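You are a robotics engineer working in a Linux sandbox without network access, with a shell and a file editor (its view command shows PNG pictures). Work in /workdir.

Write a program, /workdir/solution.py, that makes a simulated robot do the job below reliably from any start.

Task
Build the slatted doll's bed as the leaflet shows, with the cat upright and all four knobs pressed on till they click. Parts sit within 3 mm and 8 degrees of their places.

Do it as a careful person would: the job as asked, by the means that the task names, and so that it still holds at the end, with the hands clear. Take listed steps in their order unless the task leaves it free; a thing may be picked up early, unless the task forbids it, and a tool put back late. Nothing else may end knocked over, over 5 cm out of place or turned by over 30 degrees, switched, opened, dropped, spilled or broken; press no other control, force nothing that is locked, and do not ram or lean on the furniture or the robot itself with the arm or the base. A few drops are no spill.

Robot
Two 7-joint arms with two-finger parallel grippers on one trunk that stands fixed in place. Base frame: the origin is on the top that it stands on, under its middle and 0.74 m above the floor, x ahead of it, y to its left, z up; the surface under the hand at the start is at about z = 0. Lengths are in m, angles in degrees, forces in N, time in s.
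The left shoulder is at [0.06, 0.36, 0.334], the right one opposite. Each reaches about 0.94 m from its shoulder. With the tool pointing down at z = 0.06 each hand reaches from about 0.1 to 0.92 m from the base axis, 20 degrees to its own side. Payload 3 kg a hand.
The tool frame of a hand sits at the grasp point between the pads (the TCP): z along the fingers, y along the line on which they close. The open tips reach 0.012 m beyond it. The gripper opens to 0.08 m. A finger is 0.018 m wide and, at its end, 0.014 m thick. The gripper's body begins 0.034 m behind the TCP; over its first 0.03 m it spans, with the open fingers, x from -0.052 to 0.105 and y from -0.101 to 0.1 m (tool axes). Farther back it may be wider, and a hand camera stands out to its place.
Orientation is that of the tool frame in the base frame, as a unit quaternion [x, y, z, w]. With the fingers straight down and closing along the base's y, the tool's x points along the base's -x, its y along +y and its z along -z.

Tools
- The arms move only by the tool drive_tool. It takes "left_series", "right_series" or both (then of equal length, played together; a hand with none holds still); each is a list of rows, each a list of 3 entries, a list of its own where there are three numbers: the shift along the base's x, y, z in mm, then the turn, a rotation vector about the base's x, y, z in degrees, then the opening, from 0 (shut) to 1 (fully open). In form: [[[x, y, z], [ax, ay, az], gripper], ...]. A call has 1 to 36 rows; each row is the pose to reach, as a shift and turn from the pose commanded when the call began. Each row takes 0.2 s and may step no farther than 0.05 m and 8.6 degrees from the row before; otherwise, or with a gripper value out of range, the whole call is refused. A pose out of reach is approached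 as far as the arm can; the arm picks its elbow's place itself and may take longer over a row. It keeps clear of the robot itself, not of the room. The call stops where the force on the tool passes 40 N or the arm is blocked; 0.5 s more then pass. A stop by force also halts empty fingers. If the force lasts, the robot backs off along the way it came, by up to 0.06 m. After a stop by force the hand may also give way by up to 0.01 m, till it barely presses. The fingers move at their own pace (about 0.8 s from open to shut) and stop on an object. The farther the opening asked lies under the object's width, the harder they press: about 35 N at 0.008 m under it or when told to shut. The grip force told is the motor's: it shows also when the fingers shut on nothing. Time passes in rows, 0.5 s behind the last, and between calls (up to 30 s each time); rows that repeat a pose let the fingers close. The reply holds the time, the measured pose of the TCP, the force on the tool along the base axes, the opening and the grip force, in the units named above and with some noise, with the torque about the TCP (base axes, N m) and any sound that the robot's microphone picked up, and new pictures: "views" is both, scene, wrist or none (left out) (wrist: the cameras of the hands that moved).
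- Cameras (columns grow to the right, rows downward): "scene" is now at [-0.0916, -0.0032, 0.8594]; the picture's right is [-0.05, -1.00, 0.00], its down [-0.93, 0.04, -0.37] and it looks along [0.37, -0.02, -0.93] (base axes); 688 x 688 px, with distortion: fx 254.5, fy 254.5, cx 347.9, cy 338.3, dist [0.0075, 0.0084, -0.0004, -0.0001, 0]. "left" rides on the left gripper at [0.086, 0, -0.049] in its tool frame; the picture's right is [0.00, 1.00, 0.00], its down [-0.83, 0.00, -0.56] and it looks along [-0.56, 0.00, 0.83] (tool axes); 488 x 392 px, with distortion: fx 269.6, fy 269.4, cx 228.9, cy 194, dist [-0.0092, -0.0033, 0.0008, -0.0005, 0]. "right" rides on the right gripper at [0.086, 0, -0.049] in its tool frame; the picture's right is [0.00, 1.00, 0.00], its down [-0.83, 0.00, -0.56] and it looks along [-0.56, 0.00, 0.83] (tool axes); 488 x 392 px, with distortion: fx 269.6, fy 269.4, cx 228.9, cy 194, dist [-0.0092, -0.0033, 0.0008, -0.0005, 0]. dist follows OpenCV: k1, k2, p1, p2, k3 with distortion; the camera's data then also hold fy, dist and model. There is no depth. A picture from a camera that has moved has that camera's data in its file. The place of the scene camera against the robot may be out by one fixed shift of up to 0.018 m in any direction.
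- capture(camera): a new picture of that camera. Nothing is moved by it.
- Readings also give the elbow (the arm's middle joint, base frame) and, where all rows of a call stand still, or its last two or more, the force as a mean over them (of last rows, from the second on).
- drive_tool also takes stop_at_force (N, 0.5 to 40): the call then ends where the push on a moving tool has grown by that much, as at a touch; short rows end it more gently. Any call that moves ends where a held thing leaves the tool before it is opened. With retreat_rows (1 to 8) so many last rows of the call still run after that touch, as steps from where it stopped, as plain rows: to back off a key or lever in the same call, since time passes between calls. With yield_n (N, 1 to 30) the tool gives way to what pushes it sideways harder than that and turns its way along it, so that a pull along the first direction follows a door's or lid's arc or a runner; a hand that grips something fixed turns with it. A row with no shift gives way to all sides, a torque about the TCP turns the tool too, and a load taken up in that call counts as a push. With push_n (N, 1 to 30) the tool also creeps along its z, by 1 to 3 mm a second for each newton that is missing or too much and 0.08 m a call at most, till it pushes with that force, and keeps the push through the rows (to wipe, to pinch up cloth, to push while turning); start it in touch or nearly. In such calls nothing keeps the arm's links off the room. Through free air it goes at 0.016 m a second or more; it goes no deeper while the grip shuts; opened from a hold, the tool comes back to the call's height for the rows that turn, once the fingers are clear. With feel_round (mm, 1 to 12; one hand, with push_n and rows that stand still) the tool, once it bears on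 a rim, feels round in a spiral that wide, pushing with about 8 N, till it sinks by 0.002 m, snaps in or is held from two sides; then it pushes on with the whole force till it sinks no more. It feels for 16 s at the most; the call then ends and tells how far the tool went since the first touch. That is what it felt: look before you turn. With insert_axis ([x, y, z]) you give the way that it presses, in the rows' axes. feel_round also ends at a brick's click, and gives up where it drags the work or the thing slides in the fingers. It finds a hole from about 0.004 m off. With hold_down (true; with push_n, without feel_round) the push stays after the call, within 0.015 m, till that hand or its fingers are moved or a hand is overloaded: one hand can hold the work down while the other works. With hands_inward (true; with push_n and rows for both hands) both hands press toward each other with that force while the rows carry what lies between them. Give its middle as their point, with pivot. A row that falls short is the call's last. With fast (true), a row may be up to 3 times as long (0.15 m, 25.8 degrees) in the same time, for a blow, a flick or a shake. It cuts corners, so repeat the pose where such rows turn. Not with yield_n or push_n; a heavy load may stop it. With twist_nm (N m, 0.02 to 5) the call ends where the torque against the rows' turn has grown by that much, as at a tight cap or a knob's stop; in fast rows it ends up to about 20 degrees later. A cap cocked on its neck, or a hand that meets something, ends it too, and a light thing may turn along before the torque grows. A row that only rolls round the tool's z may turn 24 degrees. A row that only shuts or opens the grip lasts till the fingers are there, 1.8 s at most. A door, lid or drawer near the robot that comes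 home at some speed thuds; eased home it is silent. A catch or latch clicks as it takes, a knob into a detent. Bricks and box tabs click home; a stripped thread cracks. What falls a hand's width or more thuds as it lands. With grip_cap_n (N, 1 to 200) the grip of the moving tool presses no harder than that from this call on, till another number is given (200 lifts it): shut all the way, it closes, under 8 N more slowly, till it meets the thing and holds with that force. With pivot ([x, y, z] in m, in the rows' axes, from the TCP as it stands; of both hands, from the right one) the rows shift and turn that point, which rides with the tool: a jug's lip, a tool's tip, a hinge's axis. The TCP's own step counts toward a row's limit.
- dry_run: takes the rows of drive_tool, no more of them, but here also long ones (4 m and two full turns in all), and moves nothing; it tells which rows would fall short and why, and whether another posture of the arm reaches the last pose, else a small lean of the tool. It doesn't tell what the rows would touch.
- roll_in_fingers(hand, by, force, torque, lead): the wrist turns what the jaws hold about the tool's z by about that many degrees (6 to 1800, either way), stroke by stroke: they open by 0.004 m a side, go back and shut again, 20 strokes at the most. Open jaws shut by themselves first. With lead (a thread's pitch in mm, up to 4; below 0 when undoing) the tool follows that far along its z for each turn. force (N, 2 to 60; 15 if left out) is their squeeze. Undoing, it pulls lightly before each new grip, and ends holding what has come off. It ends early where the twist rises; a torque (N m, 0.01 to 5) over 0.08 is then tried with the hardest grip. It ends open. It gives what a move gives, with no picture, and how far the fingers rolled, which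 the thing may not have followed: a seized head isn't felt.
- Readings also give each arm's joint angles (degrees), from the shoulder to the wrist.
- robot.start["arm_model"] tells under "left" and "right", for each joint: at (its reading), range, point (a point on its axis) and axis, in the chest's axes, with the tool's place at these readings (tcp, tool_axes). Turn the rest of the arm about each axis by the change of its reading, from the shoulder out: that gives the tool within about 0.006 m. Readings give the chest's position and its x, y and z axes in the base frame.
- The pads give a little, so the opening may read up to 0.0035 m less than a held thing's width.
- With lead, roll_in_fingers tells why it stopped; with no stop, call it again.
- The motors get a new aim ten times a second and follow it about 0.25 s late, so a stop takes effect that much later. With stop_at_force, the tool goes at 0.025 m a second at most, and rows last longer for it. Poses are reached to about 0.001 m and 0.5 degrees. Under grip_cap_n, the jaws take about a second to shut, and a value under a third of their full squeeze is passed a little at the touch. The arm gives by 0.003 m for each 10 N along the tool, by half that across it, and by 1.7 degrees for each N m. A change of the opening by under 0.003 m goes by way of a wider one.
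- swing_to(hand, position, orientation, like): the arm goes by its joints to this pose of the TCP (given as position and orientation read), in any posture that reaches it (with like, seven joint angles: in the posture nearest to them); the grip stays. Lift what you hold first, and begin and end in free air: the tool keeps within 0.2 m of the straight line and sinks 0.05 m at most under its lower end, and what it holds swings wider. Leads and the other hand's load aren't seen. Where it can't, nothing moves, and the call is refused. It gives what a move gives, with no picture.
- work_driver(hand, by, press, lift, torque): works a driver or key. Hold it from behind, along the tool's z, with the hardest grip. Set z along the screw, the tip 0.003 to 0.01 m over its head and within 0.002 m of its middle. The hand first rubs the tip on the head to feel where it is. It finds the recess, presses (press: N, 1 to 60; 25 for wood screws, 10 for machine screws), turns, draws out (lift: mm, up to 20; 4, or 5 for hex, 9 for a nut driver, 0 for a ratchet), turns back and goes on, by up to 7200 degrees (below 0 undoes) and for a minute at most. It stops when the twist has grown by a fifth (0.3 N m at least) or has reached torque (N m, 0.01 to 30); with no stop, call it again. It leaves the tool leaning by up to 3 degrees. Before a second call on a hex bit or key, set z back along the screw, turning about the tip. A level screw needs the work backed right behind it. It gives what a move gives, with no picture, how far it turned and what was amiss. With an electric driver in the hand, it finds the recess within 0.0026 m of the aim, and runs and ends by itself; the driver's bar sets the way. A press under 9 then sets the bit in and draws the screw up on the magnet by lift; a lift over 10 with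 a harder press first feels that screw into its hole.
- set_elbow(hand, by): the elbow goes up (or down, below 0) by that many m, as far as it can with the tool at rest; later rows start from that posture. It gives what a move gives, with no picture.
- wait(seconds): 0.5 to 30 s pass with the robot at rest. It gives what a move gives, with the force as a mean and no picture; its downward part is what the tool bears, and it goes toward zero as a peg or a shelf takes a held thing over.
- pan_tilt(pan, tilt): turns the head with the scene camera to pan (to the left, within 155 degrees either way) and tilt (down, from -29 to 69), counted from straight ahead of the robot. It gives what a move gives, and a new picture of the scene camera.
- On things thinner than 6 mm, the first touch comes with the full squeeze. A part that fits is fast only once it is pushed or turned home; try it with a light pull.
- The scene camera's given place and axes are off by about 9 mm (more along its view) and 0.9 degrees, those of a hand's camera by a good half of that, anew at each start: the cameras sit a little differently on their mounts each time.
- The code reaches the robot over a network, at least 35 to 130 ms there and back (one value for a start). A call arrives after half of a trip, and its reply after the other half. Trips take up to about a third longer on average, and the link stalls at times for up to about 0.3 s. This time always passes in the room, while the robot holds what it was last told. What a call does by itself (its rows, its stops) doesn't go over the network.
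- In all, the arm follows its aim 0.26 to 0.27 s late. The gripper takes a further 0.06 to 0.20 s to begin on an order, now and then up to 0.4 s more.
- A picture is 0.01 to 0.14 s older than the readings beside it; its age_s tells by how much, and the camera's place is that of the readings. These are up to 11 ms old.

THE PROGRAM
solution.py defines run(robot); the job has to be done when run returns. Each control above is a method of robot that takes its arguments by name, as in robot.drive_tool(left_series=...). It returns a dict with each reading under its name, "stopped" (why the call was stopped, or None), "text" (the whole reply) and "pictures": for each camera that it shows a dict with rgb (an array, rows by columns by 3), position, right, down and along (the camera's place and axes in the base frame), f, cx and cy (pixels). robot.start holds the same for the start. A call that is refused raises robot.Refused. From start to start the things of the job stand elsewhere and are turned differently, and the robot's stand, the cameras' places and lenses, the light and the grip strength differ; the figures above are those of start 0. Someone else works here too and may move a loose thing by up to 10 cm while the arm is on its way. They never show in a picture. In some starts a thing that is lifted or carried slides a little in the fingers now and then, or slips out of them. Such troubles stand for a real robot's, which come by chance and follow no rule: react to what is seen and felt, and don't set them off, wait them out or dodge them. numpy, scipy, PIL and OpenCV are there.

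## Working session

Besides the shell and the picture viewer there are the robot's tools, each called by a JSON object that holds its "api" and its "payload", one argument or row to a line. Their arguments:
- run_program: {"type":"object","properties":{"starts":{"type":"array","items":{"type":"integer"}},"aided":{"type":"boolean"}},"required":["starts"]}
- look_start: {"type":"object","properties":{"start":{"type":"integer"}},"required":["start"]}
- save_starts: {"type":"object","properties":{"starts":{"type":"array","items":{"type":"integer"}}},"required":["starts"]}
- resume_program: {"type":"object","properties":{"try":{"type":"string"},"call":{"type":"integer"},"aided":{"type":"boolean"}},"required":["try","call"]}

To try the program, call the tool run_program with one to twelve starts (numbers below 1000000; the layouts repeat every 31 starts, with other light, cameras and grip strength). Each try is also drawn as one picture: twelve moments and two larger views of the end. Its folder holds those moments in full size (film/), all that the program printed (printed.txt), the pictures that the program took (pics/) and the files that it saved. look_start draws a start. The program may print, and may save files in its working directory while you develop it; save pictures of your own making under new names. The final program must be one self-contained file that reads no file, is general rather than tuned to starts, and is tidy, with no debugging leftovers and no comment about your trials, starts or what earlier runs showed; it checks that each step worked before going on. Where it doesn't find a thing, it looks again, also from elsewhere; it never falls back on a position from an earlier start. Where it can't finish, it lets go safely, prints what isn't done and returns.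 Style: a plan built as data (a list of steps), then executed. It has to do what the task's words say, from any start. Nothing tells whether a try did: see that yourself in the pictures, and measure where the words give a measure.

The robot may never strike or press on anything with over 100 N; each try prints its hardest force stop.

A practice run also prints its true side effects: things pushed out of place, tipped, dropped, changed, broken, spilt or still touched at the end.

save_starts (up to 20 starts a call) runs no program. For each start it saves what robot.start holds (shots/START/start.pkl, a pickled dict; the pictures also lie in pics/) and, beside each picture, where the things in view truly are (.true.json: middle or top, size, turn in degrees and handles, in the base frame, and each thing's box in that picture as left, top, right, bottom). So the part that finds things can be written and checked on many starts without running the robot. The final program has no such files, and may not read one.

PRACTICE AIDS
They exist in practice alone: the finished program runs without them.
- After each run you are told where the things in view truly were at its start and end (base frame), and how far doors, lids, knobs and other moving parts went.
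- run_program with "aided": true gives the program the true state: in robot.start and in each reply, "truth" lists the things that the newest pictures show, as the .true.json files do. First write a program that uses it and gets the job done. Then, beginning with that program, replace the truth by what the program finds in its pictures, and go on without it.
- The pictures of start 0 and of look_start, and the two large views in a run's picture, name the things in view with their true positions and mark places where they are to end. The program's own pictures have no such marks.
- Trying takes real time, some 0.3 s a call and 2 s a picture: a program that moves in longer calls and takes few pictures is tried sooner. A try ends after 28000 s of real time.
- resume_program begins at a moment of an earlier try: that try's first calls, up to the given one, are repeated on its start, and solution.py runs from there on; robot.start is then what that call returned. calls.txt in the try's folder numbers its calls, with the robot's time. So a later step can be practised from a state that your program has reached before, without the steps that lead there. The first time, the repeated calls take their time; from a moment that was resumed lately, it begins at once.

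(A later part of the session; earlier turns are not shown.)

{"api": "run_program", "payload": {
  "starts": [18604,18605,18606,18611,18613,18615,18620,18623,18625,18628,18629,18630]
}}

```text
start 18604: the program ran to its end; ended at 923 s after 504 calls; force stops 0; side effects: none; picture: runs/039_start18604/film.png
truly, at the start (base frame, m): doll bed frame middle [0.329, -0.045, 0.025], turned -92.0 degrees; bed lath middle [0.307, -0.255, 0.006], turned -88.0 degrees; bed lath middle [0.299, -0.337, 0.006], turned 93.0 degrees; bed lath middle [0.083, -0.19, 0.006], turned -32.0 degrees; bed lath middle [0.31, -0.478, 0.006], turned 89.0 degrees; bed lath middle [0.315, -0.403, 0.006], turned -84.0 degrees; headboard slat middle [0.257, 0.356, 0.06], turned -98.0 degrees; headboard slat middle [0.251, 0.304, 0.06], turned -98.0 degrees; headboard slat middle [0.244, 0.253, 0.06], turned -98.0 degrees; headboard slat middle [0.237, 0.201, 0.06], turned -98.0 degrees; footboard panel middle [0.186, 0.289, 0.04], turned -98.0 degrees; tall bed post middle [0.319, 0.348, 0.069], turned -98.0 degrees; tall bed post middle [0.312, 0.296, 0.069], turned -98.0 degrees; head rail middle [0.434, -0.324, 0.008], turned -10.0 degrees; short bed post middle [0.483, 0.314, 0.043], turned 42.0 degrees; short bed post middle [0.207, 0.14, 0.043], turned -154.0 degrees
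truly, at the end (base frame, m): doll bed frame middle [0.33, -0.046, 0.025], turned -92.0 degrees; bed lath middle [0.328, -0.085, 0.05], turned 88.0 degrees; bed lath middle [0.333, 0.034, 0.05], turned 88.0 degrees; bed lath middle [0.326, -0.126, 0.05], turned -92.0 degrees; bed lath middle [0.33, -0.046, 0.05], turned -92.0 degrees; bed lath middle [0.331, -0.006, 0.05], turned 88.0 degrees; footboard panel middle [0.326, -0.163, 0.068], turned -2.0 degrees; tall bed post middle [0.262, 0.074, 0.098], turned -1.0 degrees; tall bed post middle [0.406, 0.068, 0.098], turned 177.0 degrees; head rail middle [0.334, 0.071, 0.143], turned 88.0 degrees; short bed post middle [0.253, -0.16, 0.078], turned -92.0 degrees; short bed post middle [0.397, -0.165, 0.078], turned 88.0 degrees; foot rail middle [0.325, -0.162, 0.103], turned 88.0 degrees; ball knob middle [0.406, 0.068, 0.168], turned 170.0 degrees; ball knob middle [0.262, 0.074, 0.168], turned -156.0 degrees; flat knob middle [0.397, -0.165, 0.12], turned -153.0 degrees
The bed is built.

start 18605: the program ran to its end; ended at 2272 s after 952 calls; force stops 0; side effects: none; picture: runs/039_start18605/film.png
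truly, at the start (base frame, m): doll bed frame middle [0.246, -0.045, 0.025], turned -90.0 degrees; bed lath middle [0.277, -0.216, 0.006], turned -87.0 degrees; bed lath middle [0.229, -0.365, 0.006], turned -100.0 degrees; bed lath middle [0.295, -0.307, 0.006], turned -98.0 degrees; bed lath middle [0.354, -0.46, 0.006], turned -86.0 degrees; bed lath middle [0.305, -0.419, 0.006], turned -90.0 degrees; headboard slat middle [0.393, 0.359, 0.06], turned -86.0 degrees; headboard slat middle [0.397, 0.307, 0.06], turned -86.0 degrees; headboard slat middle [0.401, 0.255, 0.06], turned -86.0 degrees; headboard slat middle [0.405, 0.204, 0.06], turned -86.0 degrees; footboard panel middle [0.337, 0.28, 0.04], turned -86.0 degrees; tall bed post middle [0.455, 0.364, 0.069], turned -86.0 degrees; tall bed post middle [0.459, 0.312, 0.069], turned -86.0 degrees; head rail middle [0.43, -0.323, 0.008], turned -5.0 degrees; short bed post middle [0.401, -0.123, 0.043], turned 3.0 degrees; short bed post middle [0.24, 0.292, 0.011], turned -90.0 degrees
truly, at the end (base frame, m): doll bed frame middle [0.243, -0.043, 0.025], turned -93.0 degrees; bed lath middle [0.241, -0.083, 0.05], turned 87.0 degrees; bed lath middle [0.238, -0.123, 0.05], turned -93.0 degrees; bed lath middle [0.243, -0.044, 0.05], turned 87.0 degrees; bed lath middle [0.248, 0.037, 0.05], turned 86.0 degrees; bed lath middle [0.246, -0.004, 0.05], turned -93.0 degrees; footboard panel middle [0.236, -0.16, 0.068], turned -3.0 degrees; tall bed post middle [0.179, 0.077, 0.098], turned -91.0 degrees; tall bed post middle [0.322, 0.069, 0.098], turned 178.0 degrees; head rail middle [0.251, 0.074, 0.143], turned -93.0 degrees; short bed post middle [0.165, -0.156, 0.078], turned 86.0 degrees;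 short bed post middle [0.308, -0.165, 0.078], turned 87.0 degrees; foot rail middle [0.237, -0.16, 0.103], turned 86.0 degrees; ball knob middle [0.179, 0.078, 0.168], turned -164.0 degrees; ball knob middle [0.322, 0.069, 0.168], turned 155.0 degrees; flat knob middle [0.308, -0.165, 0.12], turned -51.0 degrees
The bed is built.

start 18606: the program ran to its end; ended at 1004 s after 543 calls; force stops 0; side effects: none; picture: runs/039_start18606/film.png
truly, at the start (base frame, m): doll bed frame middle [0.315, -0.13, 0.025], turned -90.0 degrees; bed lath middle [0.049, -0.213, 0.006], turned -7.0 degrees; bed lath middle [0.317, -0.374, 0.006], turned -92.0 degrees; bed lath middle [0.311, -0.417, 0.006], turned -88.0 degrees; bed lath middle [0.255, -0.469, 0.006], turned -89.0 degrees; bed lath middle [0.235, -0.547, 0.006], turned -80.0 degrees; headboard slat middle [0.328, 0.238, 0.06], turned -82.0 degrees; headboard slat middle [0.335, 0.186, 0.06], turned -82.0 degrees; headboard slat middle [0.343, 0.135, 0.06], turned -82.0 degrees; headboard slat middle [0.35, 0.083, 0.06], turned -82.0 degrees; footboard panel middle [0.277, 0.154, 0.04], turned -82.0 degrees; tall bed post middle [0.389, 0.247, 0.069], turned -82.0 degrees; tall bed post middle [0.396, 0.195, 0.069], turned -82.0 degrees; head rail middle [0.439, -0.346, 0.008], turned 180.0 degrees; short bed post middle [0.123, -0.006, 0.043], turned -100.0 degrees; short bed post middle [0.181, -0.088, 0.043], turned -92.0 degrees
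truly, at the end (base frame, m): doll bed frame middle [0.306, -0.13, 0.025], turned -92.0 degrees; bed lath middle [0.306, -0.17, 0.05], turned -92.0 degrees; bed lath middle [0.308, -0.091, 0.05], turned -92.0 degrees; bed lath middle [0.304, -0.21, 0.05], turned 88.0 degrees; bed lath middle [0.306, -0.13, 0.05], turned -92.0 degrees; bed lath middle [0.309, -0.051, 0.05], turned -92.0 degrees; footboard panel middle [0.302, -0.247, 0.068], turned -2.0 degrees; tall bed post middle [0.238, -0.011, 0.098], turned -92.0 degrees; head rail middle [0.31, -0.013, 0.143], turned 88.0 degrees; short bed post middle [0.375, -0.25, 0.078], turned -92.0 degrees; short bed post middle [0.231, -0.245, 0.078], turned 88.0 degrees; foot rail middle [0.303, -0.248, 0.103], turned -91.0 degrees; ball knob middle [0.238, -0.011, 0.168], turned -53.0 degrees; ball knob middle [0.382, -0.015, 0.168], turned -167.0 degrees; flat knob middle [0.375, -0.25, 0.12], turned -102.0 degrees; flat knob middle [0.231, -0.245, 0.12], turned -129.0 degrees
The bed is built.

start 18611: the program ran to its end; ended at 1063 s after 554 calls; force stops 0; side effects: none; picture: runs/039_start18611/film.png
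truly, at the start (base frame, m): doll bed frame middle [0.28, 0.05, 0.025], turned -16.0 degrees; bed lath middle [0.26, -0.156, 0.006], turned -76.0 degrees; bed lath middle [0.47, -0.03, 0.006], turned 13.0 degrees; bed lath middle [0.296, -0.234, 0.006], turned -94.0 degrees; bed lath middle [0.307, -0.309, 0.006], turned 83.0 degrees; bed lath middle [0.407, -0.371, 0.006], turned 90.0 degrees; headboard slat middle [0.263, 0.434, 0.06], turned -83.0 degrees; headboard slat middle [0.269, 0.382, 0.06], turned -83.0 degrees; headboard slat middle [0.275, 0.331, 0.06], turned -83.0 degrees; headboard slat middle [0.281, 0.279, 0.06], turned -83.0 degrees; footboard panel middle [0.21, 0.352, 0.04], turned -83.0 degrees; tall bed post middle [0.324, 0.441, 0.069], turned -83.0 degrees; tall bed post middle [0.33, 0.39, 0.069], turned -83.0 degrees; head rail middle [0.427, -0.255, 0.008], turned -5.0 degrees; short bed post middle [0.268, 0.198, 0.043], turned -8.0 degrees; short bed post middle [0.381, 0.498, 0.043], turned 171.0 degrees
truly, at the end (base frame, m): doll bed frame middle [0.274, 0.048, 0.025], turned -17.0 degrees; bed lath middle [0.274, 0.047, 0.05], turned -17.0 degrees; bed lath middle [0.198, 0.071, 0.05], turned -17.0 degrees; bed lath middle [0.35, 0.024, 0.05], turned -17.0 degrees; bed lath middle [0.312, 0.036, 0.05], turned 163.0 degrees; bed lath middle [0.236, 0.059, 0.05], turned 163.0 degrees; headboard slat middle [0.167, 0.095, 0.088], turned 163.0 degrees; headboard slat middle [0.151, 0.043, 0.088], turned 163.0 degrees; headboard slat middle [0.159, 0.069, 0.088], turned -17.0 degrees; headboard slat middle [0.174, 0.121, 0.088], turned -17.0 degrees; footboard panel middle [0.386, 0.013, 0.068], turned -107.0 degrees; tall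 bed post middle [0.141, 0.014, 0.098], turned 163.0 degrees; tall bed post middle [0.184, 0.151, 0.098], turned -107.0 degrees; head rail middle [0.163, 0.082, 0.143], turned -18.0 degrees; short bed post middle [0.407, 0.082, 0.078], turned 163.0 degrees; short bed post middle [0.365, -0.055, 0.078], turned 163.0 degrees
The bed is built.

start 18613: the program ran to its end; ended at 1086 s after 564 calls; force stops 0; side effects: none; picture: runs/039_start18613/film.png
truly, at the start (base frame, m): doll bed frame middle [0.255, -0.057, 0.025], turned 92.0 degrees; bed lath middle [0.277, -0.247, 0.006], turned -100.0 degrees; bed lath middle [0.253, -0.313, 0.006], turned 96.0 degrees; bed lath middle [0.305, -0.373, 0.006], turned -96.0 degrees; bed lath middle [0.271, -0.43, 0.006], turned -87.0 degrees; bed lath middle [0.299, -0.514, 0.006], turned -98.0 degrees; headboard slat middle [0.325, 0.27, 0.06], turned -90.0 degrees; headboard slat middle [0.325, 0.218, 0.06], turned -90.0 degrees; headboard slat middle [0.325, 0.166, 0.06], turned -90.0 degrees; headboard slat middle [0.325, 0.114, 0.06], turned -90.0 degrees; footboard panel middle [0.263, 0.195, 0.04], turned -90.0 degrees; tall bed post middle [0.387, 0.27, 0.069], turned -90.0 degrees; tall bed post middle [0.387, 0.218, 0.069], turned -90.0 degrees; head rail middle [0.607, -0.361, 0.008], turned -174.0 degrees; short bed post middle [0.398, 0.314, 0.043], turned -60.0 degrees; short bed post middle [0.153, 0.205, 0.043], turned 4.0 degrees
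truly, at the end (base frame, m): doll bed frame middle [0.251, -0.061, 0.025], turned 91.0 degrees; bed lath middle [0.252, -0.1, 0.05], turned 91.0 degrees; bed lath middle [0.253, -0.14, 0.05], turned -89.0 degrees; bed lath middle [0.251, -0.06, 0.05], turned 91.0 degrees; bed lath middle [0.251, -0.021, 0.05], turned -89.0 degrees; bed lath middle [0.25, 0.019, 0.05], turned 91.0 degrees; headboard slat middle [0.266, -0.177, 0.088], turned -89.0 degrees; headboard slat middle [0.24, -0.177, 0.088], turned -89.0 degrees; headboard slat middle [0.213, -0.178, 0.088], turned -89.0 degrees; headboard slat middle [0.293, -0.177, 0.088], turned 91.0 degrees; tall bed post middle [0.325, -0.176, 0.098], turned -177.0 degrees; tall bed post middle [0.181, -0.178, 0.098], turned 2.0 degrees; head rail middle [0.253, -0.177, 0.143], turned -89.0 degrees; short bed post middle [0.177, 0.056, 0.078], turned -179.0 degrees; foot rail middle [0.249, 0.057, 0.103], turned -89.0 degrees; ball knob middle [0.181, -0.178, 0.168], turned 19.0 degrees
The bed is built.

start 18615: the program ran to its end; ended at 928 s after 514 calls; force stops 0; side effects: none; picture: runs/039_start18615/film.png
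truly, at the start (base frame, m): doll bed frame middle [0.223, 0.059, 0.025], turned 150.0 degrees; bed lath middle [0.306, -0.123, 0.006], turned -89.0 degrees; bed lath middle [0.305, -0.166, 0.006], turned -91.0 degrees; bed lath middle [0.225, -0.207, 0.006], turned -91.0 degrees; bed lath middle [0.285, -0.271, 0.006], turned -81.0 degrees; bed lath middle [0.307, -0.335, 0.006], turned -80.0 degrees; headboard slat middle [0.355, 0.399, 0.06], turned -98.0 degrees; headboard slat middle [0.348, 0.347, 0.06], turned -98.0 degrees; headboard slat middle [0.34, 0.296, 0.06], turned -98.0 degrees; headboard slat middle [0.333, 0.244, 0.06], turned -98.0 degrees; footboard panel middle [0.283, 0.333, 0.04], turned -98.0 degrees; tall bed post middle [0.417, 0.39, 0.069], turned -98.0 degrees; tall bed post middle [0.409, 0.338, 0.069], turned -98.0 degrees; head rail middle [0.433, -0.304, 0.008], turned -179.0 degrees; short bed post middle [0.261, 0.502, 0.043], turned 133.0 degrees; short bed post middle [0.184, 0.29, 0.043], turned -74.0 degrees
truly, at the end (base frame, m): doll bed frame middle [0.222, 0.061, 0.025], turned 148.0 degrees; bed lath middle [0.256, 0.04, 0.05], turned 148.0 degrees; bed lath middle [0.188, 0.081, 0.05], turned -32.0 degrees; bed lath middle [0.222, 0.06, 0.05], turned 148.0 degrees; bed lath middle [0.154, 0.103, 0.05], turned -32.0 degrees; bed lath middle [0.29, 0.018, 0.05], turned 148.0 degrees; headboard slat middle [0.314, -0.013, 0.088], turned 148.0 degrees; headboard slat middle [0.328, 0.01, 0.088], turned -32.0 degrees; headboard slat middle [0.3, -0.036, 0.088], turned 148.0 degrees; headboard slat middle [0.343, 0.033, 0.088], turned -32.0 degrees; tall bed post middle [0.283, -0.063, 0.098], turned -32.0 degrees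; tall bed post middle [0.36, 0.06, 0.098], turned -122.0 degrees; head rail middle [0.322, -0.001, 0.143], turned 148.0 degrees; short bed post middle [0.085, 0.061, 0.078], turned -32.0 degrees; short bed post middle [0.161, 0.184, 0.078], turned -32.0 degrees; foot rail middle [0.122, 0.123, 0.103], turned 148.0 degrees
The bed is built.

start 18620: the program ran to its end; ended at 990 s after 527 calls; force stops 0; side effects: none; picture: runs/039_start18620/film.png
truly, at the start (base frame, m): doll bed frame middle [0.313, -0.037, 0.025], turned -89.0 degrees; bed lath middle [0.297, -0.468, 0.006], turned 94.0 degrees; bed lath middle [0.25, -0.205, 0.006], turned -92.0 degrees; bed lath middle [0.234, -0.291, 0.006], turned -78.0 degrees; bed lath middle [0.273, -0.366, 0.006], turned 92.0 degrees; bed lath middle [0.307, -0.417, 0.006], turned -94.0 degrees; headboard slat middle [0.25, 0.32, 0.06], turned -68.0 degrees; headboard slat middle [0.27, 0.272, 0.06], turned -68.0 degrees; headboard slat middle [0.289, 0.223, 0.06], turned -68.0 degrees; headboard slat middle [0.309, 0.175, 0.06], turned -68.0 degrees; footboard panel middle [0.221, 0.227, 0.04], turned -68.0 degrees; tall bed post middle [0.307, 0.343, 0.069], turned -68.0 degrees; tall bed post middle [0.327, 0.295, 0.069], turned -68.0 degrees; head rail middle [0.44, -0.317, 0.008], turned -3.0 degrees; short bed post middle [0.195, 0.069, 0.043], turned -65.0 degrees; short bed post middle [0.309, 0.405, 0.043], turned 66.0 degrees
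truly, at the end (base frame, m): doll bed frame middle [0.308, -0.03, 0.025], turned -90.0 degrees; bed lath middle [0.309, 0.049, 0.05], turned 90.0 degrees; bed lath middle [0.308, -0.07, 0.05], turned -90.0 degrees; bed lath middle [0.307, -0.11, 0.05], turned 90.0 degrees; bed lath middle [0.309, 0.009, 0.05], turned 90.0 degrees; bed lath middle [0.309, -0.03, 0.05], turned -90.0 degrees; footboard panel middle [0.308, -0.148, 0.068], turned 0.0 degrees; tall bed post middle [0.236, 0.087, 0.098], turned -90.0 degrees; head rail middle [0.309, 0.087, 0.143], turned -90.0 degrees; short bed post middle [0.236, -0.147, 0.078], turned 90.0 degrees; short bed post middle [0.38, -0.147, 0.078], turned 89.0 degrees; foot rail middle [0.309, -0.147, 0.103], turned 90.0 degrees; ball knob middle [0.381, 0.086, 0.168], turned -122.0 degrees; ball knob middle [0.236, 0.087, 0.168], turned 143.0 degrees; flat knob middle [0.38, -0.147, 0.12], turned 43.0 degrees; flat knob middle [0.236, -0.147, 0.12], turned 103.0 degrees
The bed is built.

start 18623: the program ran to its end; ended at 938 s after 503 calls; force stops 0; side effects: none; picture: runs/039_start18623/film.png
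truly, at the start (base frame, m): doll bed frame middle [0.318, -0.142, 0.025], turned -94.0 degrees; bed lath middle [0.313, -0.311, 0.006], turned -93.0 degrees; bed lath middle [0.249, -0.369, 0.006], turned 77.0 degrees; bed lath middle [0.116, -0.164, 0.006], turned 36.0 degrees; bed lath middle [0.239, -0.525, 0.006], turned -116.0 degrees; headboard slat middle [0.315, 0.222, 0.06], turned -87.0 degrees; headboard slat middle [0.318, 0.17, 0.06], turned -87.0 degrees; headboard slat middle [0.321, 0.119, 0.06], turned -87.0 degrees; headboard slat middle [0.323, 0.067, 0.06], turned -87.0 degrees; footboard panel middle [0.257, 0.144, 0.04], turned -87.0 degrees; tall bed post middle [0.377, 0.225, 0.069], turned -87.0 degrees; tall bed post middle [0.38, 0.174, 0.069], turned -87.0 degrees; head rail middle [0.414, -0.437, 0.008], turned 13.0 degrees; short bed post middle [0.076, 0.086, 0.043], turned 134.0 degrees; short bed post middle [0.139, -0.041, 0.043], turned -94.0 degrees; foot rail middle [0.542, -0.487, 0.008], turned -46.0 degrees
truly, at the end (base frame, m): doll bed frame middle [0.311, -0.145, 0.025], turned -93.0 degrees; bed lath middle [0.314, -0.106, 0.05], turned -93.0 degrees; bed lath middle [0.306, -0.225, 0.05], turned 87.0 degrees; bed lath middle [0.312, -0.145, 0.05], turned 87.0 degrees; bed lath middle [0.316, -0.066, 0.05], turned -93.0 degrees; bed lath middle [0.309, -0.185, 0.05], turned -93.0 degrees; headboard slat middle [0.331, -0.029, 0.088], turned 86.0 degrees; headboard slat middle [0.359, -0.031, 0.088], turned -93.0 degrees; headboard slat middle [0.305, -0.028, 0.088], turned -93.0 degrees; headboard slat middle [0.277, -0.026, 0.088], turned -93.0 degrees; footboard panel middle [0.305, -0.262, 0.068], turned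 -3.0 degrees; tall bed post middle [0.389, -0.032, 0.098], turned -93.0 degrees; tall bed post middle [0.246, -0.024, 0.098], turned -4.0 degrees; head rail middle [0.318, -0.028, 0.143], turned 87.0 degrees; short bed post middle [0.376, -0.266, 0.078], turned 87.0 degrees; short bed post middle [0.232, -0.258, 0.078], turned -94.0 degrees
The bed is built.

start 18625: the program ran to its end; ended at 1526 s after 800 calls; force stops 1, the hardest at 40 N; side effects: none; picture: runs/039_start18625/film.png
truly, at the start (base frame, m): doll bed frame middle [0.28, 0.035, 0.025], turned -179.0 degrees; bed lath middle [0.426, -0.13, 0.006], turned -87.0 degrees; bed lath middle [0.326, -0.26, 0.006], turned -96.0 degrees; bed lath middle [0.111, -0.227, 0.006], turned 95.0 degrees; bed lath middle [0.277, -0.36, 0.006], turned -95.0 degrees; bed lath middle [0.235, -0.417, 0.006], turned -79.0 degrees; headboard slat middle [0.251, 0.317, 0.06], turned -87.0 degrees; headboard slat middle [0.254, 0.265, 0.06], turned -87.0 degrees; headboard slat middle [0.257, 0.213, 0.06], turned -87.0 degrees; headboard slat middle [0.259, 0.162, 0.06], turned -87.0 degrees; footboard panel middle [0.193, 0.239, 0.04], turned -87.0 degrees; tall bed post middle [0.313, 0.32, 0.069], turned -87.0 degrees; tall bed post middle [0.316, 0.269, 0.069], turned -87.0 degrees; head rail middle [0.43, -0.3, 0.008], turned -1.0 degrees; short bed post middle [0.4, 0.328, 0.043], turned 10.0 degrees; short bed post middle [0.468, 0.086, 0.043], turned 24.0 degrees
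truly, at the end (base frame, m): doll bed frame middle [0.28, 0.036, 0.025], turned 179.0 degrees; bed lath middle [0.2, 0.036, 0.05], turned 179.0 degrees; bed lath middle [0.28, 0.036, 0.05], turned 179.0 degrees; bed lath middle [0.24, 0.037, 0.05], turned -1.0 degrees; bed lath middle [0.359, 0.034, 0.05], turned 179.0 degrees; bed lath middle [0.32, 0.035, 0.05], turned -1.0 degrees; headboard slat middle [0.397, 0.047, 0.088], turned 179.0 degrees; headboard slat middle [0.397, 0.074, 0.088], turned -1.0 degrees; headboard slat middle [0.396, -0.007, 0.088], turned 179.0 degrees; headboard slat middle [0.397, 0.02, 0.088], turned 179.0 degrees; footboard panel middle [0.163, 0.037, 0.068], turned 89.0 degrees; tall bed post middle [0.398, 0.106, 0.098], turned -90.0 degrees; tall bed post middle [0.396, -0.038, 0.098], turned -91.0 degrees; head rail middle [0.397, 0.034, 0.143], turned -1.0 degrees; short bed post middle [0.164, 0.109, 0.078], turned 2.0 degrees; short bed post middle [0.162, -0.035, 0.078], turned 1.0 degrees
The bed is built.

start 18628: the program ran to its end; ended at 978 s after 544 calls; force stops 0; side effects: none; picture: runs/039_start18628/film.png
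truly, at the start (base frame, m): doll bed frame middle [0.325, 0.167, 0.025], turned -88.0 degrees; bed lath middle [0.245, 0.001, 0.006], turned -90.0 degrees; bed lath middle [0.331, -0.134, 0.006], turned 4.0 degrees; bed lath middle [0.568, -0.156, 0.006], turned -13.0 degrees; bed lath middle [0.152, -0.21, 0.006], turned -9.0 degrees; bed lath middle [0.298, -0.251, 0.006], turned 94.0 degrees; headboard slat middle [0.331, 0.511, 0.06], turned -94.0 degrees; headboard slat middle [0.327, 0.459, 0.06], turned -94.0 degrees; headboard slat middle [0.324, 0.408, 0.06], turned -94.0 degrees; headboard slat middle [0.32, 0.356, 0.06], turned -94.0 degrees; footboard panel middle [0.264, 0.441, 0.04], turned -94.0 degrees; tall bed post middle [0.393, 0.507, 0.069], turned -94.0 degrees; tall bed post middle [0.389, 0.455, 0.069], turned -94.0 degrees; head rail middle [0.42, -0.073, 0.008], turned -9.0 degrees; short bed post middle [0.286, 0.612, 0.043], turned 150.0 degrees; short bed post middle [0.275, 0.57, 0.043], turned 6.0 degrees
truly, at the end (base frame, m): doll bed frame middle [0.327, 0.167, 0.025], turned -88.0 degrees; bed lath middle [0.324, 0.246, 0.05], turned -88.0 degrees; bed lath middle [0.329, 0.087, 0.05], turned -88.0 degrees; bed lath middle [0.325, 0.206, 0.05], turned 92.0 degrees; bed lath middle [0.326, 0.167, 0.05], turned -88.0 degrees; bed lath middle [0.328, 0.127, 0.05], turned -88.0 degrees; headboard slat middle [0.283, 0.283, 0.088], turned -88.0 degrees; headboard slat middle [0.31, 0.284, 0.088], turned -88.0 degrees; headboard slat middle [0.336, 0.284, 0.088], turned -88.0 degrees; headboard slat middle [0.363, 0.285, 0.088], turned 92.0 degrees; footboard panel middle [0.33, 0.05, 0.068], turned -178.0 degrees; tall bed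 post middle [0.394, 0.286, 0.098], turned -88.0 degrees; tall bed post middle [0.251, 0.281, 0.098], turned 2.0 degrees; head rail middle [0.323, 0.283, 0.143], turned 92.0 degrees; short bed post middle [0.402, 0.052, 0.078], turned 92.0 degrees; short bed post middle [0.258, 0.047, 0.078], turned -178.0 degrees
The bed is built.

start 18629: the program ran to its end; ended at 935 s after 515 calls; force stops 0; side effects: none; picture: runs/039_start18629/film.png
truly, at the start (base frame, m): doll bed frame middle [0.315, -0.03, 0.025], turned -90.0 degrees; bed lath middle [0.307, -0.197, 0.006], turned -98.0 degrees; bed lath middle [0.226, -0.26, 0.006], turned -81.0 degrees; bed lath middle [0.281, -0.323, 0.006], turned -94.0 degrees; bed lath middle [0.133, -0.042, 0.006], turned 27.0 degrees; bed lath middle [0.251, -0.437, 0.006], turned 69.0 degrees; headboard slat middle [0.302, 0.301, 0.06], turned -89.0 degrees; headboard slat middle [0.303, 0.249, 0.06], turned -89.0 degrees; headboard slat middle [0.303, 0.197, 0.06], turned -89.0 degrees; headboard slat middle [0.304, 0.145, 0.06], turned -89.0 degrees; footboard panel middle [0.241, 0.225, 0.04], turned -89.0 degrees; tall bed post middle [0.364, 0.302, 0.069], turned -89.0 degrees; tall bed post middle [0.365, 0.25, 0.069], turned -89.0 degrees; head rail middle [0.418, -0.31, 0.008], turned 1.0 degrees; short bed post middle [0.262, 0.398, 0.043], turned 85.0 degrees; short bed post middle [0.446, 0.317, 0.043], turned 102.0 degrees
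truly, at the end (base frame, m): doll bed frame middle [0.313, -0.028, 0.025], turned -90.0 degrees; bed lath middle [0.313, -0.068, 0.05], turned 90.0 degrees; bed lath middle [0.312, 0.051, 0.05], turned -90.0 degrees; bed lath middle [0.313, -0.108, 0.05], turned 90.0 degrees; bed lath middle [0.313, -0.028, 0.05], turned 90.0 degrees; bed lath middle [0.312, 0.011, 0.05], turned 90.0 degrees; footboard panel middle [0.313, -0.145, 0.068], turned 0.0 degrees; tall bed post middle [0.241, 0.088, 0.098], turned -90.0 degrees; tall bed post middle [0.384, 0.089, 0.098], turned -89.0 degrees; head rail middle [0.313, 0.088, 0.143], turned -90.0 degrees; short bed post middle [0.386, -0.145, 0.078], turned 91.0 degrees; short bed post middle [0.242, -0.146, 0.078], turned 90.0 degrees; foot rail middle [0.314, -0.146, 0.103], turned 90.0 degrees; ball knob middle [0.241, 0.088, 0.168], turned -3.0 degrees; ball knob middle [0.384, 0.089, 0.168], turned 111.0 degrees; flat knob middle [0.386, -0.145, 0.12], turned 31.0 degrees
The bed is built.

start 18630: the program ran to its end; ended at 1052 s after 584 calls; force stops 0; side effects: none; picture: runs/039_start18630/film.png
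truly, at the start (base frame, m): doll bed frame middle [0.315, 0.07, 0.025], turned -90.0 degrees; bed lath middle [0.298, -0.101, 0.006], turned -82.0 degrees; bed lath middle [0.106, 0.012, 0.006], turned 151.0 degrees; bed lath middle [0.178, -0.193, 0.006], turned -94.0 degrees; bed lath middle [0.313, -0.252, 0.006], turned -101.0 degrees; bed lath middle [0.224, -0.352, 0.006], turned -71.0 degrees; headboard slat middle [0.315, 0.419, 0.06], turned -87.0 degrees; headboard slat middle [0.318, 0.367, 0.06], turned -87.0 degrees; headboard slat middle [0.32, 0.315, 0.06], turned -87.0 degrees; headboard slat middle [0.323, 0.263, 0.06], turned -87.0 degrees; footboard panel middle [0.257, 0.341, 0.04], turned -87.0 degrees; tall bed post middle [0.377, 0.422, 0.069], turned -87.0 degrees; tall bed post middle [0.38, 0.37, 0.069], turned -87.0 degrees; head rail middle [0.421, -0.176, 0.008], turned -3.0 degrees; short bed post middle [0.186, 0.133, 0.043], turned 107.0 degrees; short bed post middle [0.243, 0.489, 0.043], turned 48.0 degrees
truly, at the end (base frame, m): doll bed frame middle [0.319, 0.066, 0.025], turned -91.0 degrees; bed lath middle [0.318, 0.026, 0.05], turned -91.0 degrees; bed lath middle [0.32, 0.146, 0.05], turned -91.0 degrees; bed lath middle [0.318, -0.014, 0.05], turned 89.0 degrees; bed lath middle [0.318, 0.066, 0.05], turned 89.0 degrees; bed lath middle [0.319, 0.106, 0.05], turned -91.0 degrees; headboard slat middle [0.307, 0.183, 0.088], turned -91.0 degrees; headboard slat middle [0.281, 0.184, 0.088], turned -91.0 degrees; headboard slat middle [0.334, 0.182, 0.088], turned -91.0 degrees; headboard slat middle [0.362, 0.182, 0.088], turned -91.0 degrees; footboard panel middle [0.317, -0.051, 0.068], turned -1.0 degrees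; tall bed post middle [0.393, 0.181, 0.098], turned 179.0 degrees; tall bed post middle [0.248, 0.184, 0.098], turned -91.0 degrees; head rail middle [0.321, 0.182, 0.143], turned 89.0 degrees; short bed post middle [0.389, -0.053, 0.078], turned -92.0 degrees; short bed post middle [0.244, -0.05, 0.078], turned -92.0 degrees
The bed is built.
```

```bash
cd /workdir; cp -r src src_ctx14; for d in runs/039_*; do echo "== $d snaps $(grep -o "\['snap'\]" $d/log.txt | wc -l) pops $(grep -c pop $d/log.txt)"; grep -E '^ !|unclear|lacking|whole|gone|moved|DRAG|pluck| rest |OVER|PRESS' $d/log.txt | cut -c1-150; done
```

```text
== runs/039_start18604 snaps 4 pops 0
== runs/039_start18605 snaps 4 pops 0
 ! Dropped('left') 128.9 [ 0.276 -0.217  0.057]
 ! Misplaced('a lath is not where it was') 312.6 [ 0.352 -0.46   0.057]
 ! Trouble('a head rail would not go in') 766.9 [0.259 0.066 0.192]
head rail rest l 767 c0.4 down [-0.   0.1 -0.2]
 ! Trouble('a head rail would not go in') 902.6 [0.255 0.07  0.192]
head rail rest l 903 c0.0 down [-0.  -0.4  4.1]
 ! Trouble('a head rail would not go in') 1033.4 [0.255 0.067 0.189]
head rail rest l 1033 c5.4 down [-0.2  0.2 -5. ]
 ! Trouble('a head rail would not go in') 1167.1 [0.253 0.066 0.189]
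head rail rest l 1167 c5.4 down [ 0.2  0.7 -4.8]
 ! Trouble('a head rail would not go in') 1299.1 [0.254 0.066 0.19 ]
head rail rest l 1299 c0.4 down [ 0.2 -0.3 -0. ]
 ! Trouble('a head rail would not go in') 1430.4 [0.255 0.065 0.19 ]
head rail rest l 1430 c0.4 down [ 0.7 -0.   0. ]
 ! Trouble('a head rail would not go in') 1562.1 [0.253 0.07  0.19 ]
head rail rest l 1562 c5.4 down [ 0.4 -0.1 -2.9]
 ! Trouble('a head rail would not go in') 1694.0 [0.255 0.067 0.191]
head rail rest l 1694 c0.4 down [ 0.6 -0.2  0. ]
 ! Trouble('a head rail would not go in') 1825.2 [0.252 0.067 0.19 ]
head rail rest l 1825 c0.4 down [ 1.1 -0.  -0. ]
 ! Dropped('left') 1877.9 [ 0.387 -0.202  0.139]
== runs/039_start18606 snaps 4 pops 0
 ! Misplaced('a panel is not in its seat') 763.0 [ 0.34  -0.218  0.177]
 ! Misplaced('a foot rail is not where it was') 793.4 [ 0.555 -0.425  0.059]
== runs/039_start18611 snaps 4 pops 0
  unclear ball knob 0.54 [0.402 0.441 0.017]
DRAG holder [30.  0.  0.] tall post r 128 c9.9 seen 0.69 p0.88 s1.0 [-0.3 -0. ] seen 0.77 p0.78 s1.0 [ 0.5 -0. ] w-0.8  slid [28.7  0.1  0. ] [-3.1  1
DRAG lath [-38. -32.   0.] lath r 344 c6.0 seen 0.61 p0.95 s1.0 [ 0.8 -1.4] seen 0.68 p0.82 s1.0 [-1.1  1.1] press [-0.4  0.2 -0.7] slid [-38.4 -31.6 
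== runs/039_start18613 snaps 4 pops 0
 ! Misplaced('a lath is not where it was') 164.1 [ 0.272 -0.43   0.056]
 ! Misplaced('a head rail is not in its seat') 677.1 [ 0.29  -0.144  0.252]
== runs/039_start18615 snaps 4 pops 0
== runs/039_start18620 snaps 4 pops 0
  unclear ball knob 0.49 [ 0.374 -0.251  0.017]
short post rest l 127 c4.7 seen 0.66 p0.81 s1.0 [-0.  -0.1] seen 0.64 p0.84 s1.0 [-0.3  0.3] w-0.6  Fz 0.1 down [ 0.8 -0.5  0.1]
== runs/039_start18623 snaps 4 pops 0
== runs/039_start18625 snaps 3 pops 0
 ! Bumped('the right hand ran into something') 438.1 [ 0.399 -0.003  0.158]
 ! Dropped('right') 445.3 [ 0.439 -0.02   0.247]
DRAG slat [ 25. -43.   0.] slat l 588 c23.0 seen 0.64 p0.89 s1.0 [-0.1 -0.3] seen 0.62 p0.93 s1.0 [-0.2  0. ] press [0.7 0.4 0.2] slid [ 24.2 -42.4  -
DRAG slat [  2. -12.   0.] slat l 672 c13.7 seen 0.72 p0.93 s1.0 [-0.4 -0.5] seen 0.58 p0.94 s1.0 [-0.4  2.3] press [ 0.5 -0.6  0.4] slid [  1.4 -11.1
 ! Dropped('right') 827.0 [ 0.43  -0.298  0.113]
 ! Misplaced('a head rail is not in its seat') 899.6 [ 0.428 -0.004  0.252]
 ! Misplaced('a head rail is not in its seat') 969.0 [ 0.428 -0.003  0.252]
 ! Misplaced('a head rail is not in its seat') 1038.7 [ 0.428 -0.004  0.252]
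 ! Dropped('right') 1299.9 [0.398 0.106 0.275]
== runs/039_start18628 snaps 4 pops 0
flat knob rest l 90 c0.7 seen 0.83 p0.66 s1.0 [0.5 0.2] seen 0.82 p0.89 s1.0 [-0.4 -0.6] w-0.6  Fz 0.4 down [0.  0.7 0.1]
 ! Misplaced('a lath is not where it was') 338.6 [0.212 0.001 0.057]
== runs/039_start18629 snaps 4 pops 0
 ! Dropped('right') 369.2 [0.289 0.184 0.258]
== runs/039_start18630 snaps 4 pops 0
  unclear ball knob 0.44 [ 0.629 -0.132  0.017]
DRAG lath [12.  0.  0.] lath r 291 c7.4 seen 0.76 p0.81 s1.0 [ 0.1 -0.2] seen 0.78 p0.69 s0.7 [-0.6  0.5] press [-0.5 -0.1 -0.8] slid [11.9  0.3 -0. ]
 ! Dropped('left') 798.3 [ 0.516 -0.194  0.055]
```

View /workdir/runs/039_start18625/film.png

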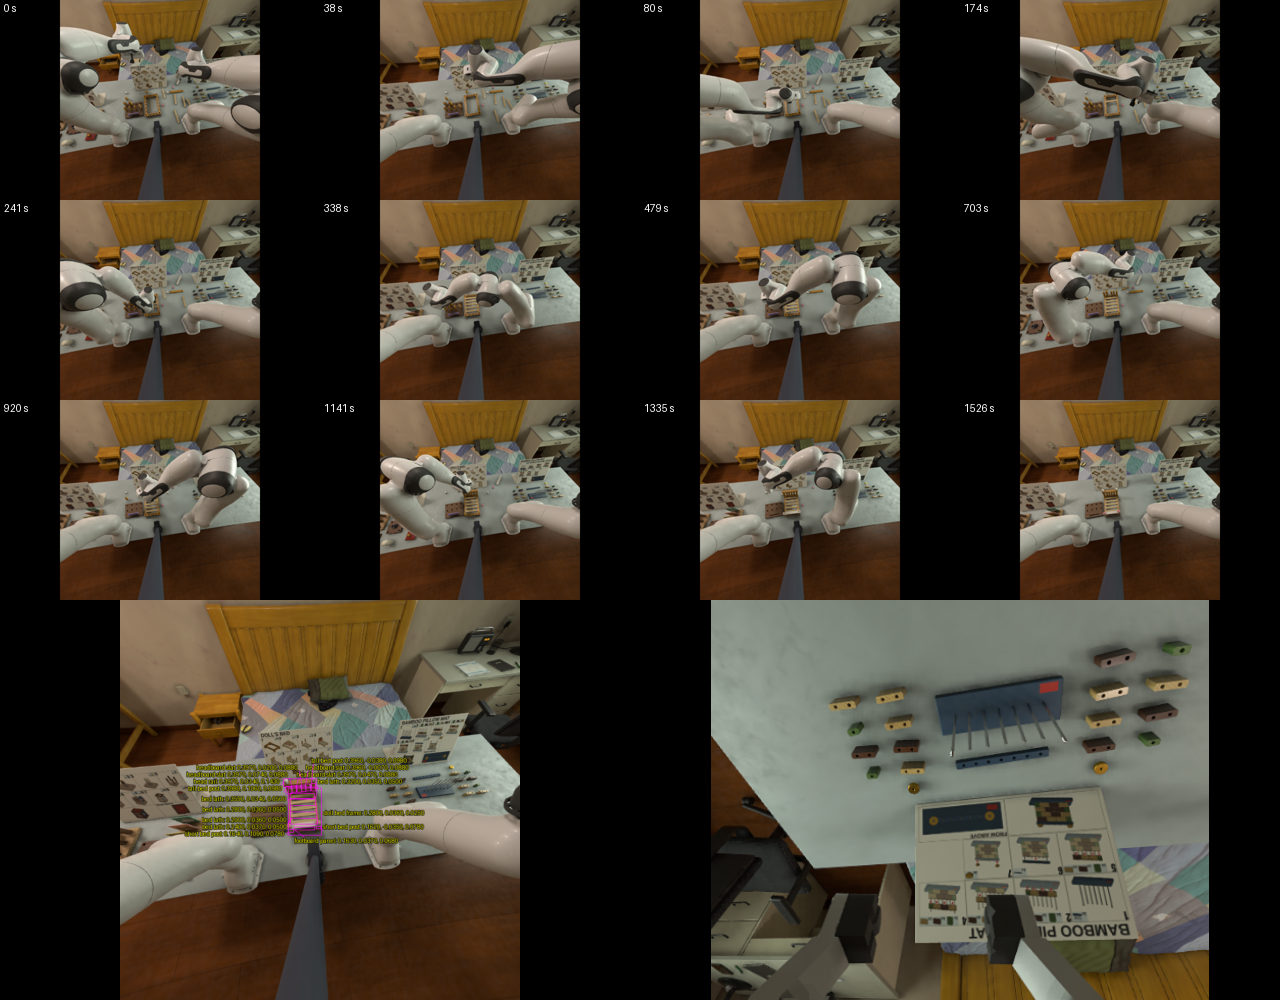

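```bash
cd /workdir; sed -n '/^slat/,$p' runs/039_start18625/log.txt | cut -c1-330
```

```text
slat [-117.   40.] r 407 c1.1 seen 0.62 p0.93 s0.9 [-0.7  0.5] seen 0.57 p0.94 s0.9 [-1.2 -0.3] w-0.9  Fz 0.1 | frame 0.91 [-0.  -0.4] 0.09
 ! Bumped('the right hand ran into something') 438.1 [ 0.399 -0.003  0.158]

 ! Dropped('right') 445.3 [ 0.439 -0.02   0.247]
  leaning? slat -0.01 -0.01 [-0.8  0. ]

  seated? slat | 0.19 [0.7 0.4 1.2] 1.5
  seated? slat | 0.16 [ 0.7 -0.9 -6.7] 7.2
  seated? slat | 0.13 [-0.7  1.6 -2. ] 2.7
  seated? slat | 0.11 [-0.8  8.   3.3] 3.8  fallen slat [0.74] (array([ 0.472, -0.122,  0.01 ]), array([0., 1., 0.]))

slat [-117.   14.] r 467 c0.0 seen 0.55 p0.78 s0.9 [-0.8  3.6] seen 0.68 p0.92 s0.9 [ 1.7 -2.3] w-0.8  Fz -0.1 | frame 0.80 [ 0.3 -0. ] 0.12 > [-0.1  0.1 14.9] feel 4 [-0.8 -0.5 -0.1] 
 CHECK frame 0.83 | 0.58 [ 0.  -0.2 -1.4] 1.4
slat [-117.   40.] r 507 c0.1 seen 0.70 p0.75 s0.9 [-0.7 -1.9] seen 0.70 p0.85 s0.9 [1.9 1.9] w-0.6  Fz 0.8 | frame 0.90 [-0.1 -0.4] 0.1 > [-0.2  0.1 14.7] feel 4 [-0.1  0.1  0.1] 
 CHECK frame 0.90 | 0.59 [-0.  -0.2 -1.1] 1.1 | 0.58 [-0.1 -0.2 -1.4] 1.4
slat [-117.  -40.] r 545 c0.9 seen 0.70 p0.79 s0.9 [-0.8  0.5] seen 0.54 p0.87 s0.9 [-2.4 -0.6] w-0.5  Fz 0.0 | frame 0.78 [-0.2 -0.1] 0.08 > [ 0.3  0.5 -0.1] 
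 CHECK frame 0.82 | 0.60 [-0.   0.   3.7] 3.7 | 0.56 [-0.1  0.2 -1.4] 1.5 | 0.52 [-0.   0.3 -1.5] 1.5
 CHECK frame 0.87 | 0.42 [ 0.1 -0.9 -1.5] 1.5
 CHECK frame 0.86 | 0.66 [ 0.1  0.6 -1.1] 1.2
DRAG slat [ 25. -43.   0.] slat l 588 c23.0 seen 0.64 p0.89 s1.0 [-0.1 -0.3] seen 0.62 p0.93 s1.0 [-0.2  0. ] press [0.7 0.4 0.2] slid [ 24.2 -42.4  -0. ] [-1.4  0.9  2.8] None
DRAG slat [  2. -12.   0.] slat l 672 c13.7 seen 0.72 p0.93 s1.0 [-0.4 -0.5] seen 0.58 p0.94 s1.0 [-0.4  2.3] press [ 0.5 -0.6  0.4] slid [  1.4 -11.1  -0. ] [-0.5  1.5  4.4] None
slat [-117.  -14.] r 743 c12.8 seen 0.56 p0.93 s1.0 [-0.4 -0.6] seen 0.66 p0.95 s1.0 [0.  1.5] w-0.6  Fz -0.7 lead short75 | frame 0.96 [-0.1 -0.2] 0.0 > [ 0.5  0.  17.2] feel 6 [-0.2  2.2  1.7] 
 CHECK frame 0.87 | 0.62 [ 0.  -0.1  1.4] 1.5 | 0.52 [-0.1 -0.1 -1.6] 1.7 | 0.53 [-0.   0.6 -1.3] 1.4 | 0.63 [-0.   0.1 -1.4] 1.5
head rail [-117.    0.] r 810 c0.2 seen 0.82 p0.90 s1.0 [-0.3 -0.5] seen 0.81 p0.67 s1.0 [-0.4 -0.1] w-1.0  Fz 0.4
 ! Dropped('right') 827.0 [ 0.43  -0.298  0.113]
  fallen head rail [0.85] (array([ 0.434, -0.3  ,  0.008]), array([0., 0., 1.]))

head rail [-117.    0.] r 846 c0.2 seen 0.81 p0.90 s1.0 [-0.3 -0.3] seen 0.81 p0.67 s1.0 [-0.4  0.2] w-0.7  Fz -1.1 | frame 0.93 [0.7 0.2] 0.1 > [-1.1 -0.2  5.8] feel 17 [-2.1 -3.   5.8] 
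 CHECK frame 0.80 | 0.41 [-0.1  0.6  4.6] 6.5
 CHECK frame 0.85 | 0.45 [-0.2 -0.2  6.3] 7.5
 CHECK frame 0.77 | 0.49 [-0.2  1.   7.5] 8.5 | 0.71 [0.8 0.7 5.5] 7.9 ALL painted 0.90
 ! Misplaced('a head rail is not in its seat') 899.6 [ 0.428 -0.004  0.252]
  leaning? panel 0.62 0.71 [-0.1  0.1]

  seated? head rail | 0.63 [-0.1  0.5  6.3] 7.7
head rail [-117.    0.] r 918 c0.5 seen 0.69 p0.92 s0.9 [0.4 0.7] seen 0.54 p0.24 s0.9 [-0.6  1. ] w-0.7  Fz -0.9 | frame 0.85 [ 0.4 -0.3] 0.15 > [ 1.1 -0.6 24. ] feel 19 [-1.7 -2.2  5.5] 
 CHECK frame 0.80 | 0.40 [ 0.2 -0.6  3.2] 6.2
 CHECK frame 0.88 | 0.44 [-0.3 -0.1  5.3] 8.3
 CHECK frame 0.86 | 0.47 [-0.2  0.6  5.6] 8.1 | 0.72 [-0.5  0.2  5.4] 9.4 ALL painted 0.91
 ! Misplaced('a head rail is not in its seat') 969.0 [ 0.428 -0.003  0.252]

  seated? head rail | 0.58 [-1.   0.7  6.2] 8.6
head rail [-117.    0.] r 986 c0.6 seen 0.67 p0.94 s0.9 [ 0.5 -0.1] seen 0.55 p0.24 s0.9 [-0.6  0.3] w-0.9  Fz -0.8 | frame 0.89 [ 0.3 -0.1] 0.12 > [1.1 0.4 5.6] feel 17 [ 1.2 -1.7  5.9] 
 CHECK frame 0.80 | 0.49 [-0.2 -0.1  4.2] 8.3
 CHECK frame 0.91 | 0.49 [-0.1 -0.4  4.7] 8.9
 CHECK frame 0.83 | 0.52 [0.  0.2 5.6] 9.5 | 0.71 [ 0.4 -0.1  4.8] 9.3 ALL painted 0.92
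 ! Misplaced('a head rail is not in its seat') 1038.7 [ 0.428 -0.004  0.252]

  seated? head rail | 0.57 [ 0.1 -0.3  4.7] 8.3
head rail [-117.    0.] r 1055 c0.3 seen 0.67 p0.94 s0.9 [ 0.7 -0.1] seen 0.60 p0.30 s0.9 [-0.8  0.4] w-0.6  Fz -0.3 | frame 0.85 [ 0.6 -0.3] 0.11 > [ 0.4 -0.   0.3] 
 CHECK frame 0.80 | 0.57 [-0.5  0.2  0.1] 0.5
short post [117. -72.] r 1086 c0.1 seen 0.71 p0.90 s1.0 [-0.6 -0.6] seen 0.68 p0.89 s1.0 [-0.1  0.4] w-0.8  Fz -1.0 | frame 0.99 [-1.  -0.1] 0.01 > [0.4 0.7 0.1] 
 CHECK frame 0.98 | 0.63 [ 0.  -0.1 -0. ] 0.1
short post [117.  72.] l 1120 c4.5 seen 0.66 p0.60 s1.0 [ 0.1 -0.3] seen 0.70 p0.90 s1.0 [-0.3 -0.3] w-0.9  Fz 0.2 | frame 1.00 [-0.3 -0.3] 0.06 > [-0.3 -0.2  0.4] 
 CHECK frame 0.99 | 0.62 [ 0.1 -0.1  0. ] 0.1 | 0.47 [ 0.1 -1.   0.3] 0.5
 CHECK frame 0.98 | 0.48 [ 0.1 -0.3  0.1] 0.2
 CHECK frame 0.92 | 0.60 [0.1 0.1 0.3] 0.3
panel [117.   0.] r 1167 c1.7 seen 0.45 p0.86 s0.8 [ 2.3 -1.3] seen 0.63 p0.94 s0.8 [-1.6 -1.5] w-0.7  Fz -0.3 | frame 0.99 [ 0.3 -0.5] 0.07 > [ 0.1 -0.1 15.7] feel 5 [0.1 0.1 0. ] 
 CHECK frame 0.84 | 0.55 [-0.2  0.2 -2.5] 2.9
 CHECK frame 0.76 | 0.67 [-0.4  0.5 -2.2] 2.3 ears 0.69
foot rail [117.   0.] r 1217 c1.2 seen 0.78 p0.79 s1.0 [-0.4 -0.3] seen 0.84 p0.83 s1.0 [0.2 0.3] w-0.7  Fz 0.1 | frame 0.98 [-0.4  0.5] 0.07 > [0.1 0.6 2.6] feel 17 [-1.6  0.3  2.8] 
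 CHECK frame 0.75 | 0.66 [-0.3 -0.8  0.7] 1.1
ball knob [-117.  -72.] r 1274 c0.0 seen 0.65 p0.91 s1.0 [-0.5 -0.5] seen 0.54 p0.81 s1.0 [0.4 0.7] w-2.3  Fz -0.3
 ! Dropped('right') 1299.9 [0.398 0.106 0.275]
  fallen ball knob [0.59 0.56] (array([0.451, 0.142, 0.012]), array([-0.99,  0.  ,  0.17]))

ball knob [-117.  -72.] l 1325 c0.0 seen 0.71 p0.86 s1.0 [-0.2 -0.7] seen 0.67 p0.47 s1.0 [-0.2  0.6] w-2.7  Fz -0.3 | frame 0.69 [0.3 0.2] 0.06 > [-0.7  0.4 12.2] feel 9 [ 2.2 -1.3  3. ] press 8 [400.2 105.5 178.2] press 14 [400.7 105.5 178.1]  seen 0.57 p0.93 s0.8 [-0.9 -0. ] seen 0.53 p0.68 s0.8 [ 0.8 -2. ] w-2.5  press 8 [39
ball knob [-117.   72.] r 1396 c11.6 seen 0.54 p0.86 s1.0 [ 1.3 -0.7] seen 0.46 p0.45 s1.0 [-1.7  1. ] w-2.1  Fz -0.8 | frame 0.81 [-0.4 -0.2] 0.19 > [0.2 0.1 0.6] ['snap']
flat knob [117. -72.] r 1438 c0.2 seen 0.81 p0.95 s1.0 [-0.7  0.1] seen 0.71 p0.94 s1.0 [0.6 0.1] w-1.1  Fz 0.1 | frame 0.78 [-0.1 -0.2] 0.09 > [-0.1 -0.1 -0. ] ['snap']
flat knob [117.  72.] l 1479 c0.8 seen 0.80 p0.95 s1.0 [-0.5 -0.3] seen 0.77 p0.95 s1.0 [-0.1  0.2] w-0.9  Fz 0.3 | frame 0.73 [ 0.1 -0.2] 0.07 > [-0.3 -0.3  0.6] ['snap']
```

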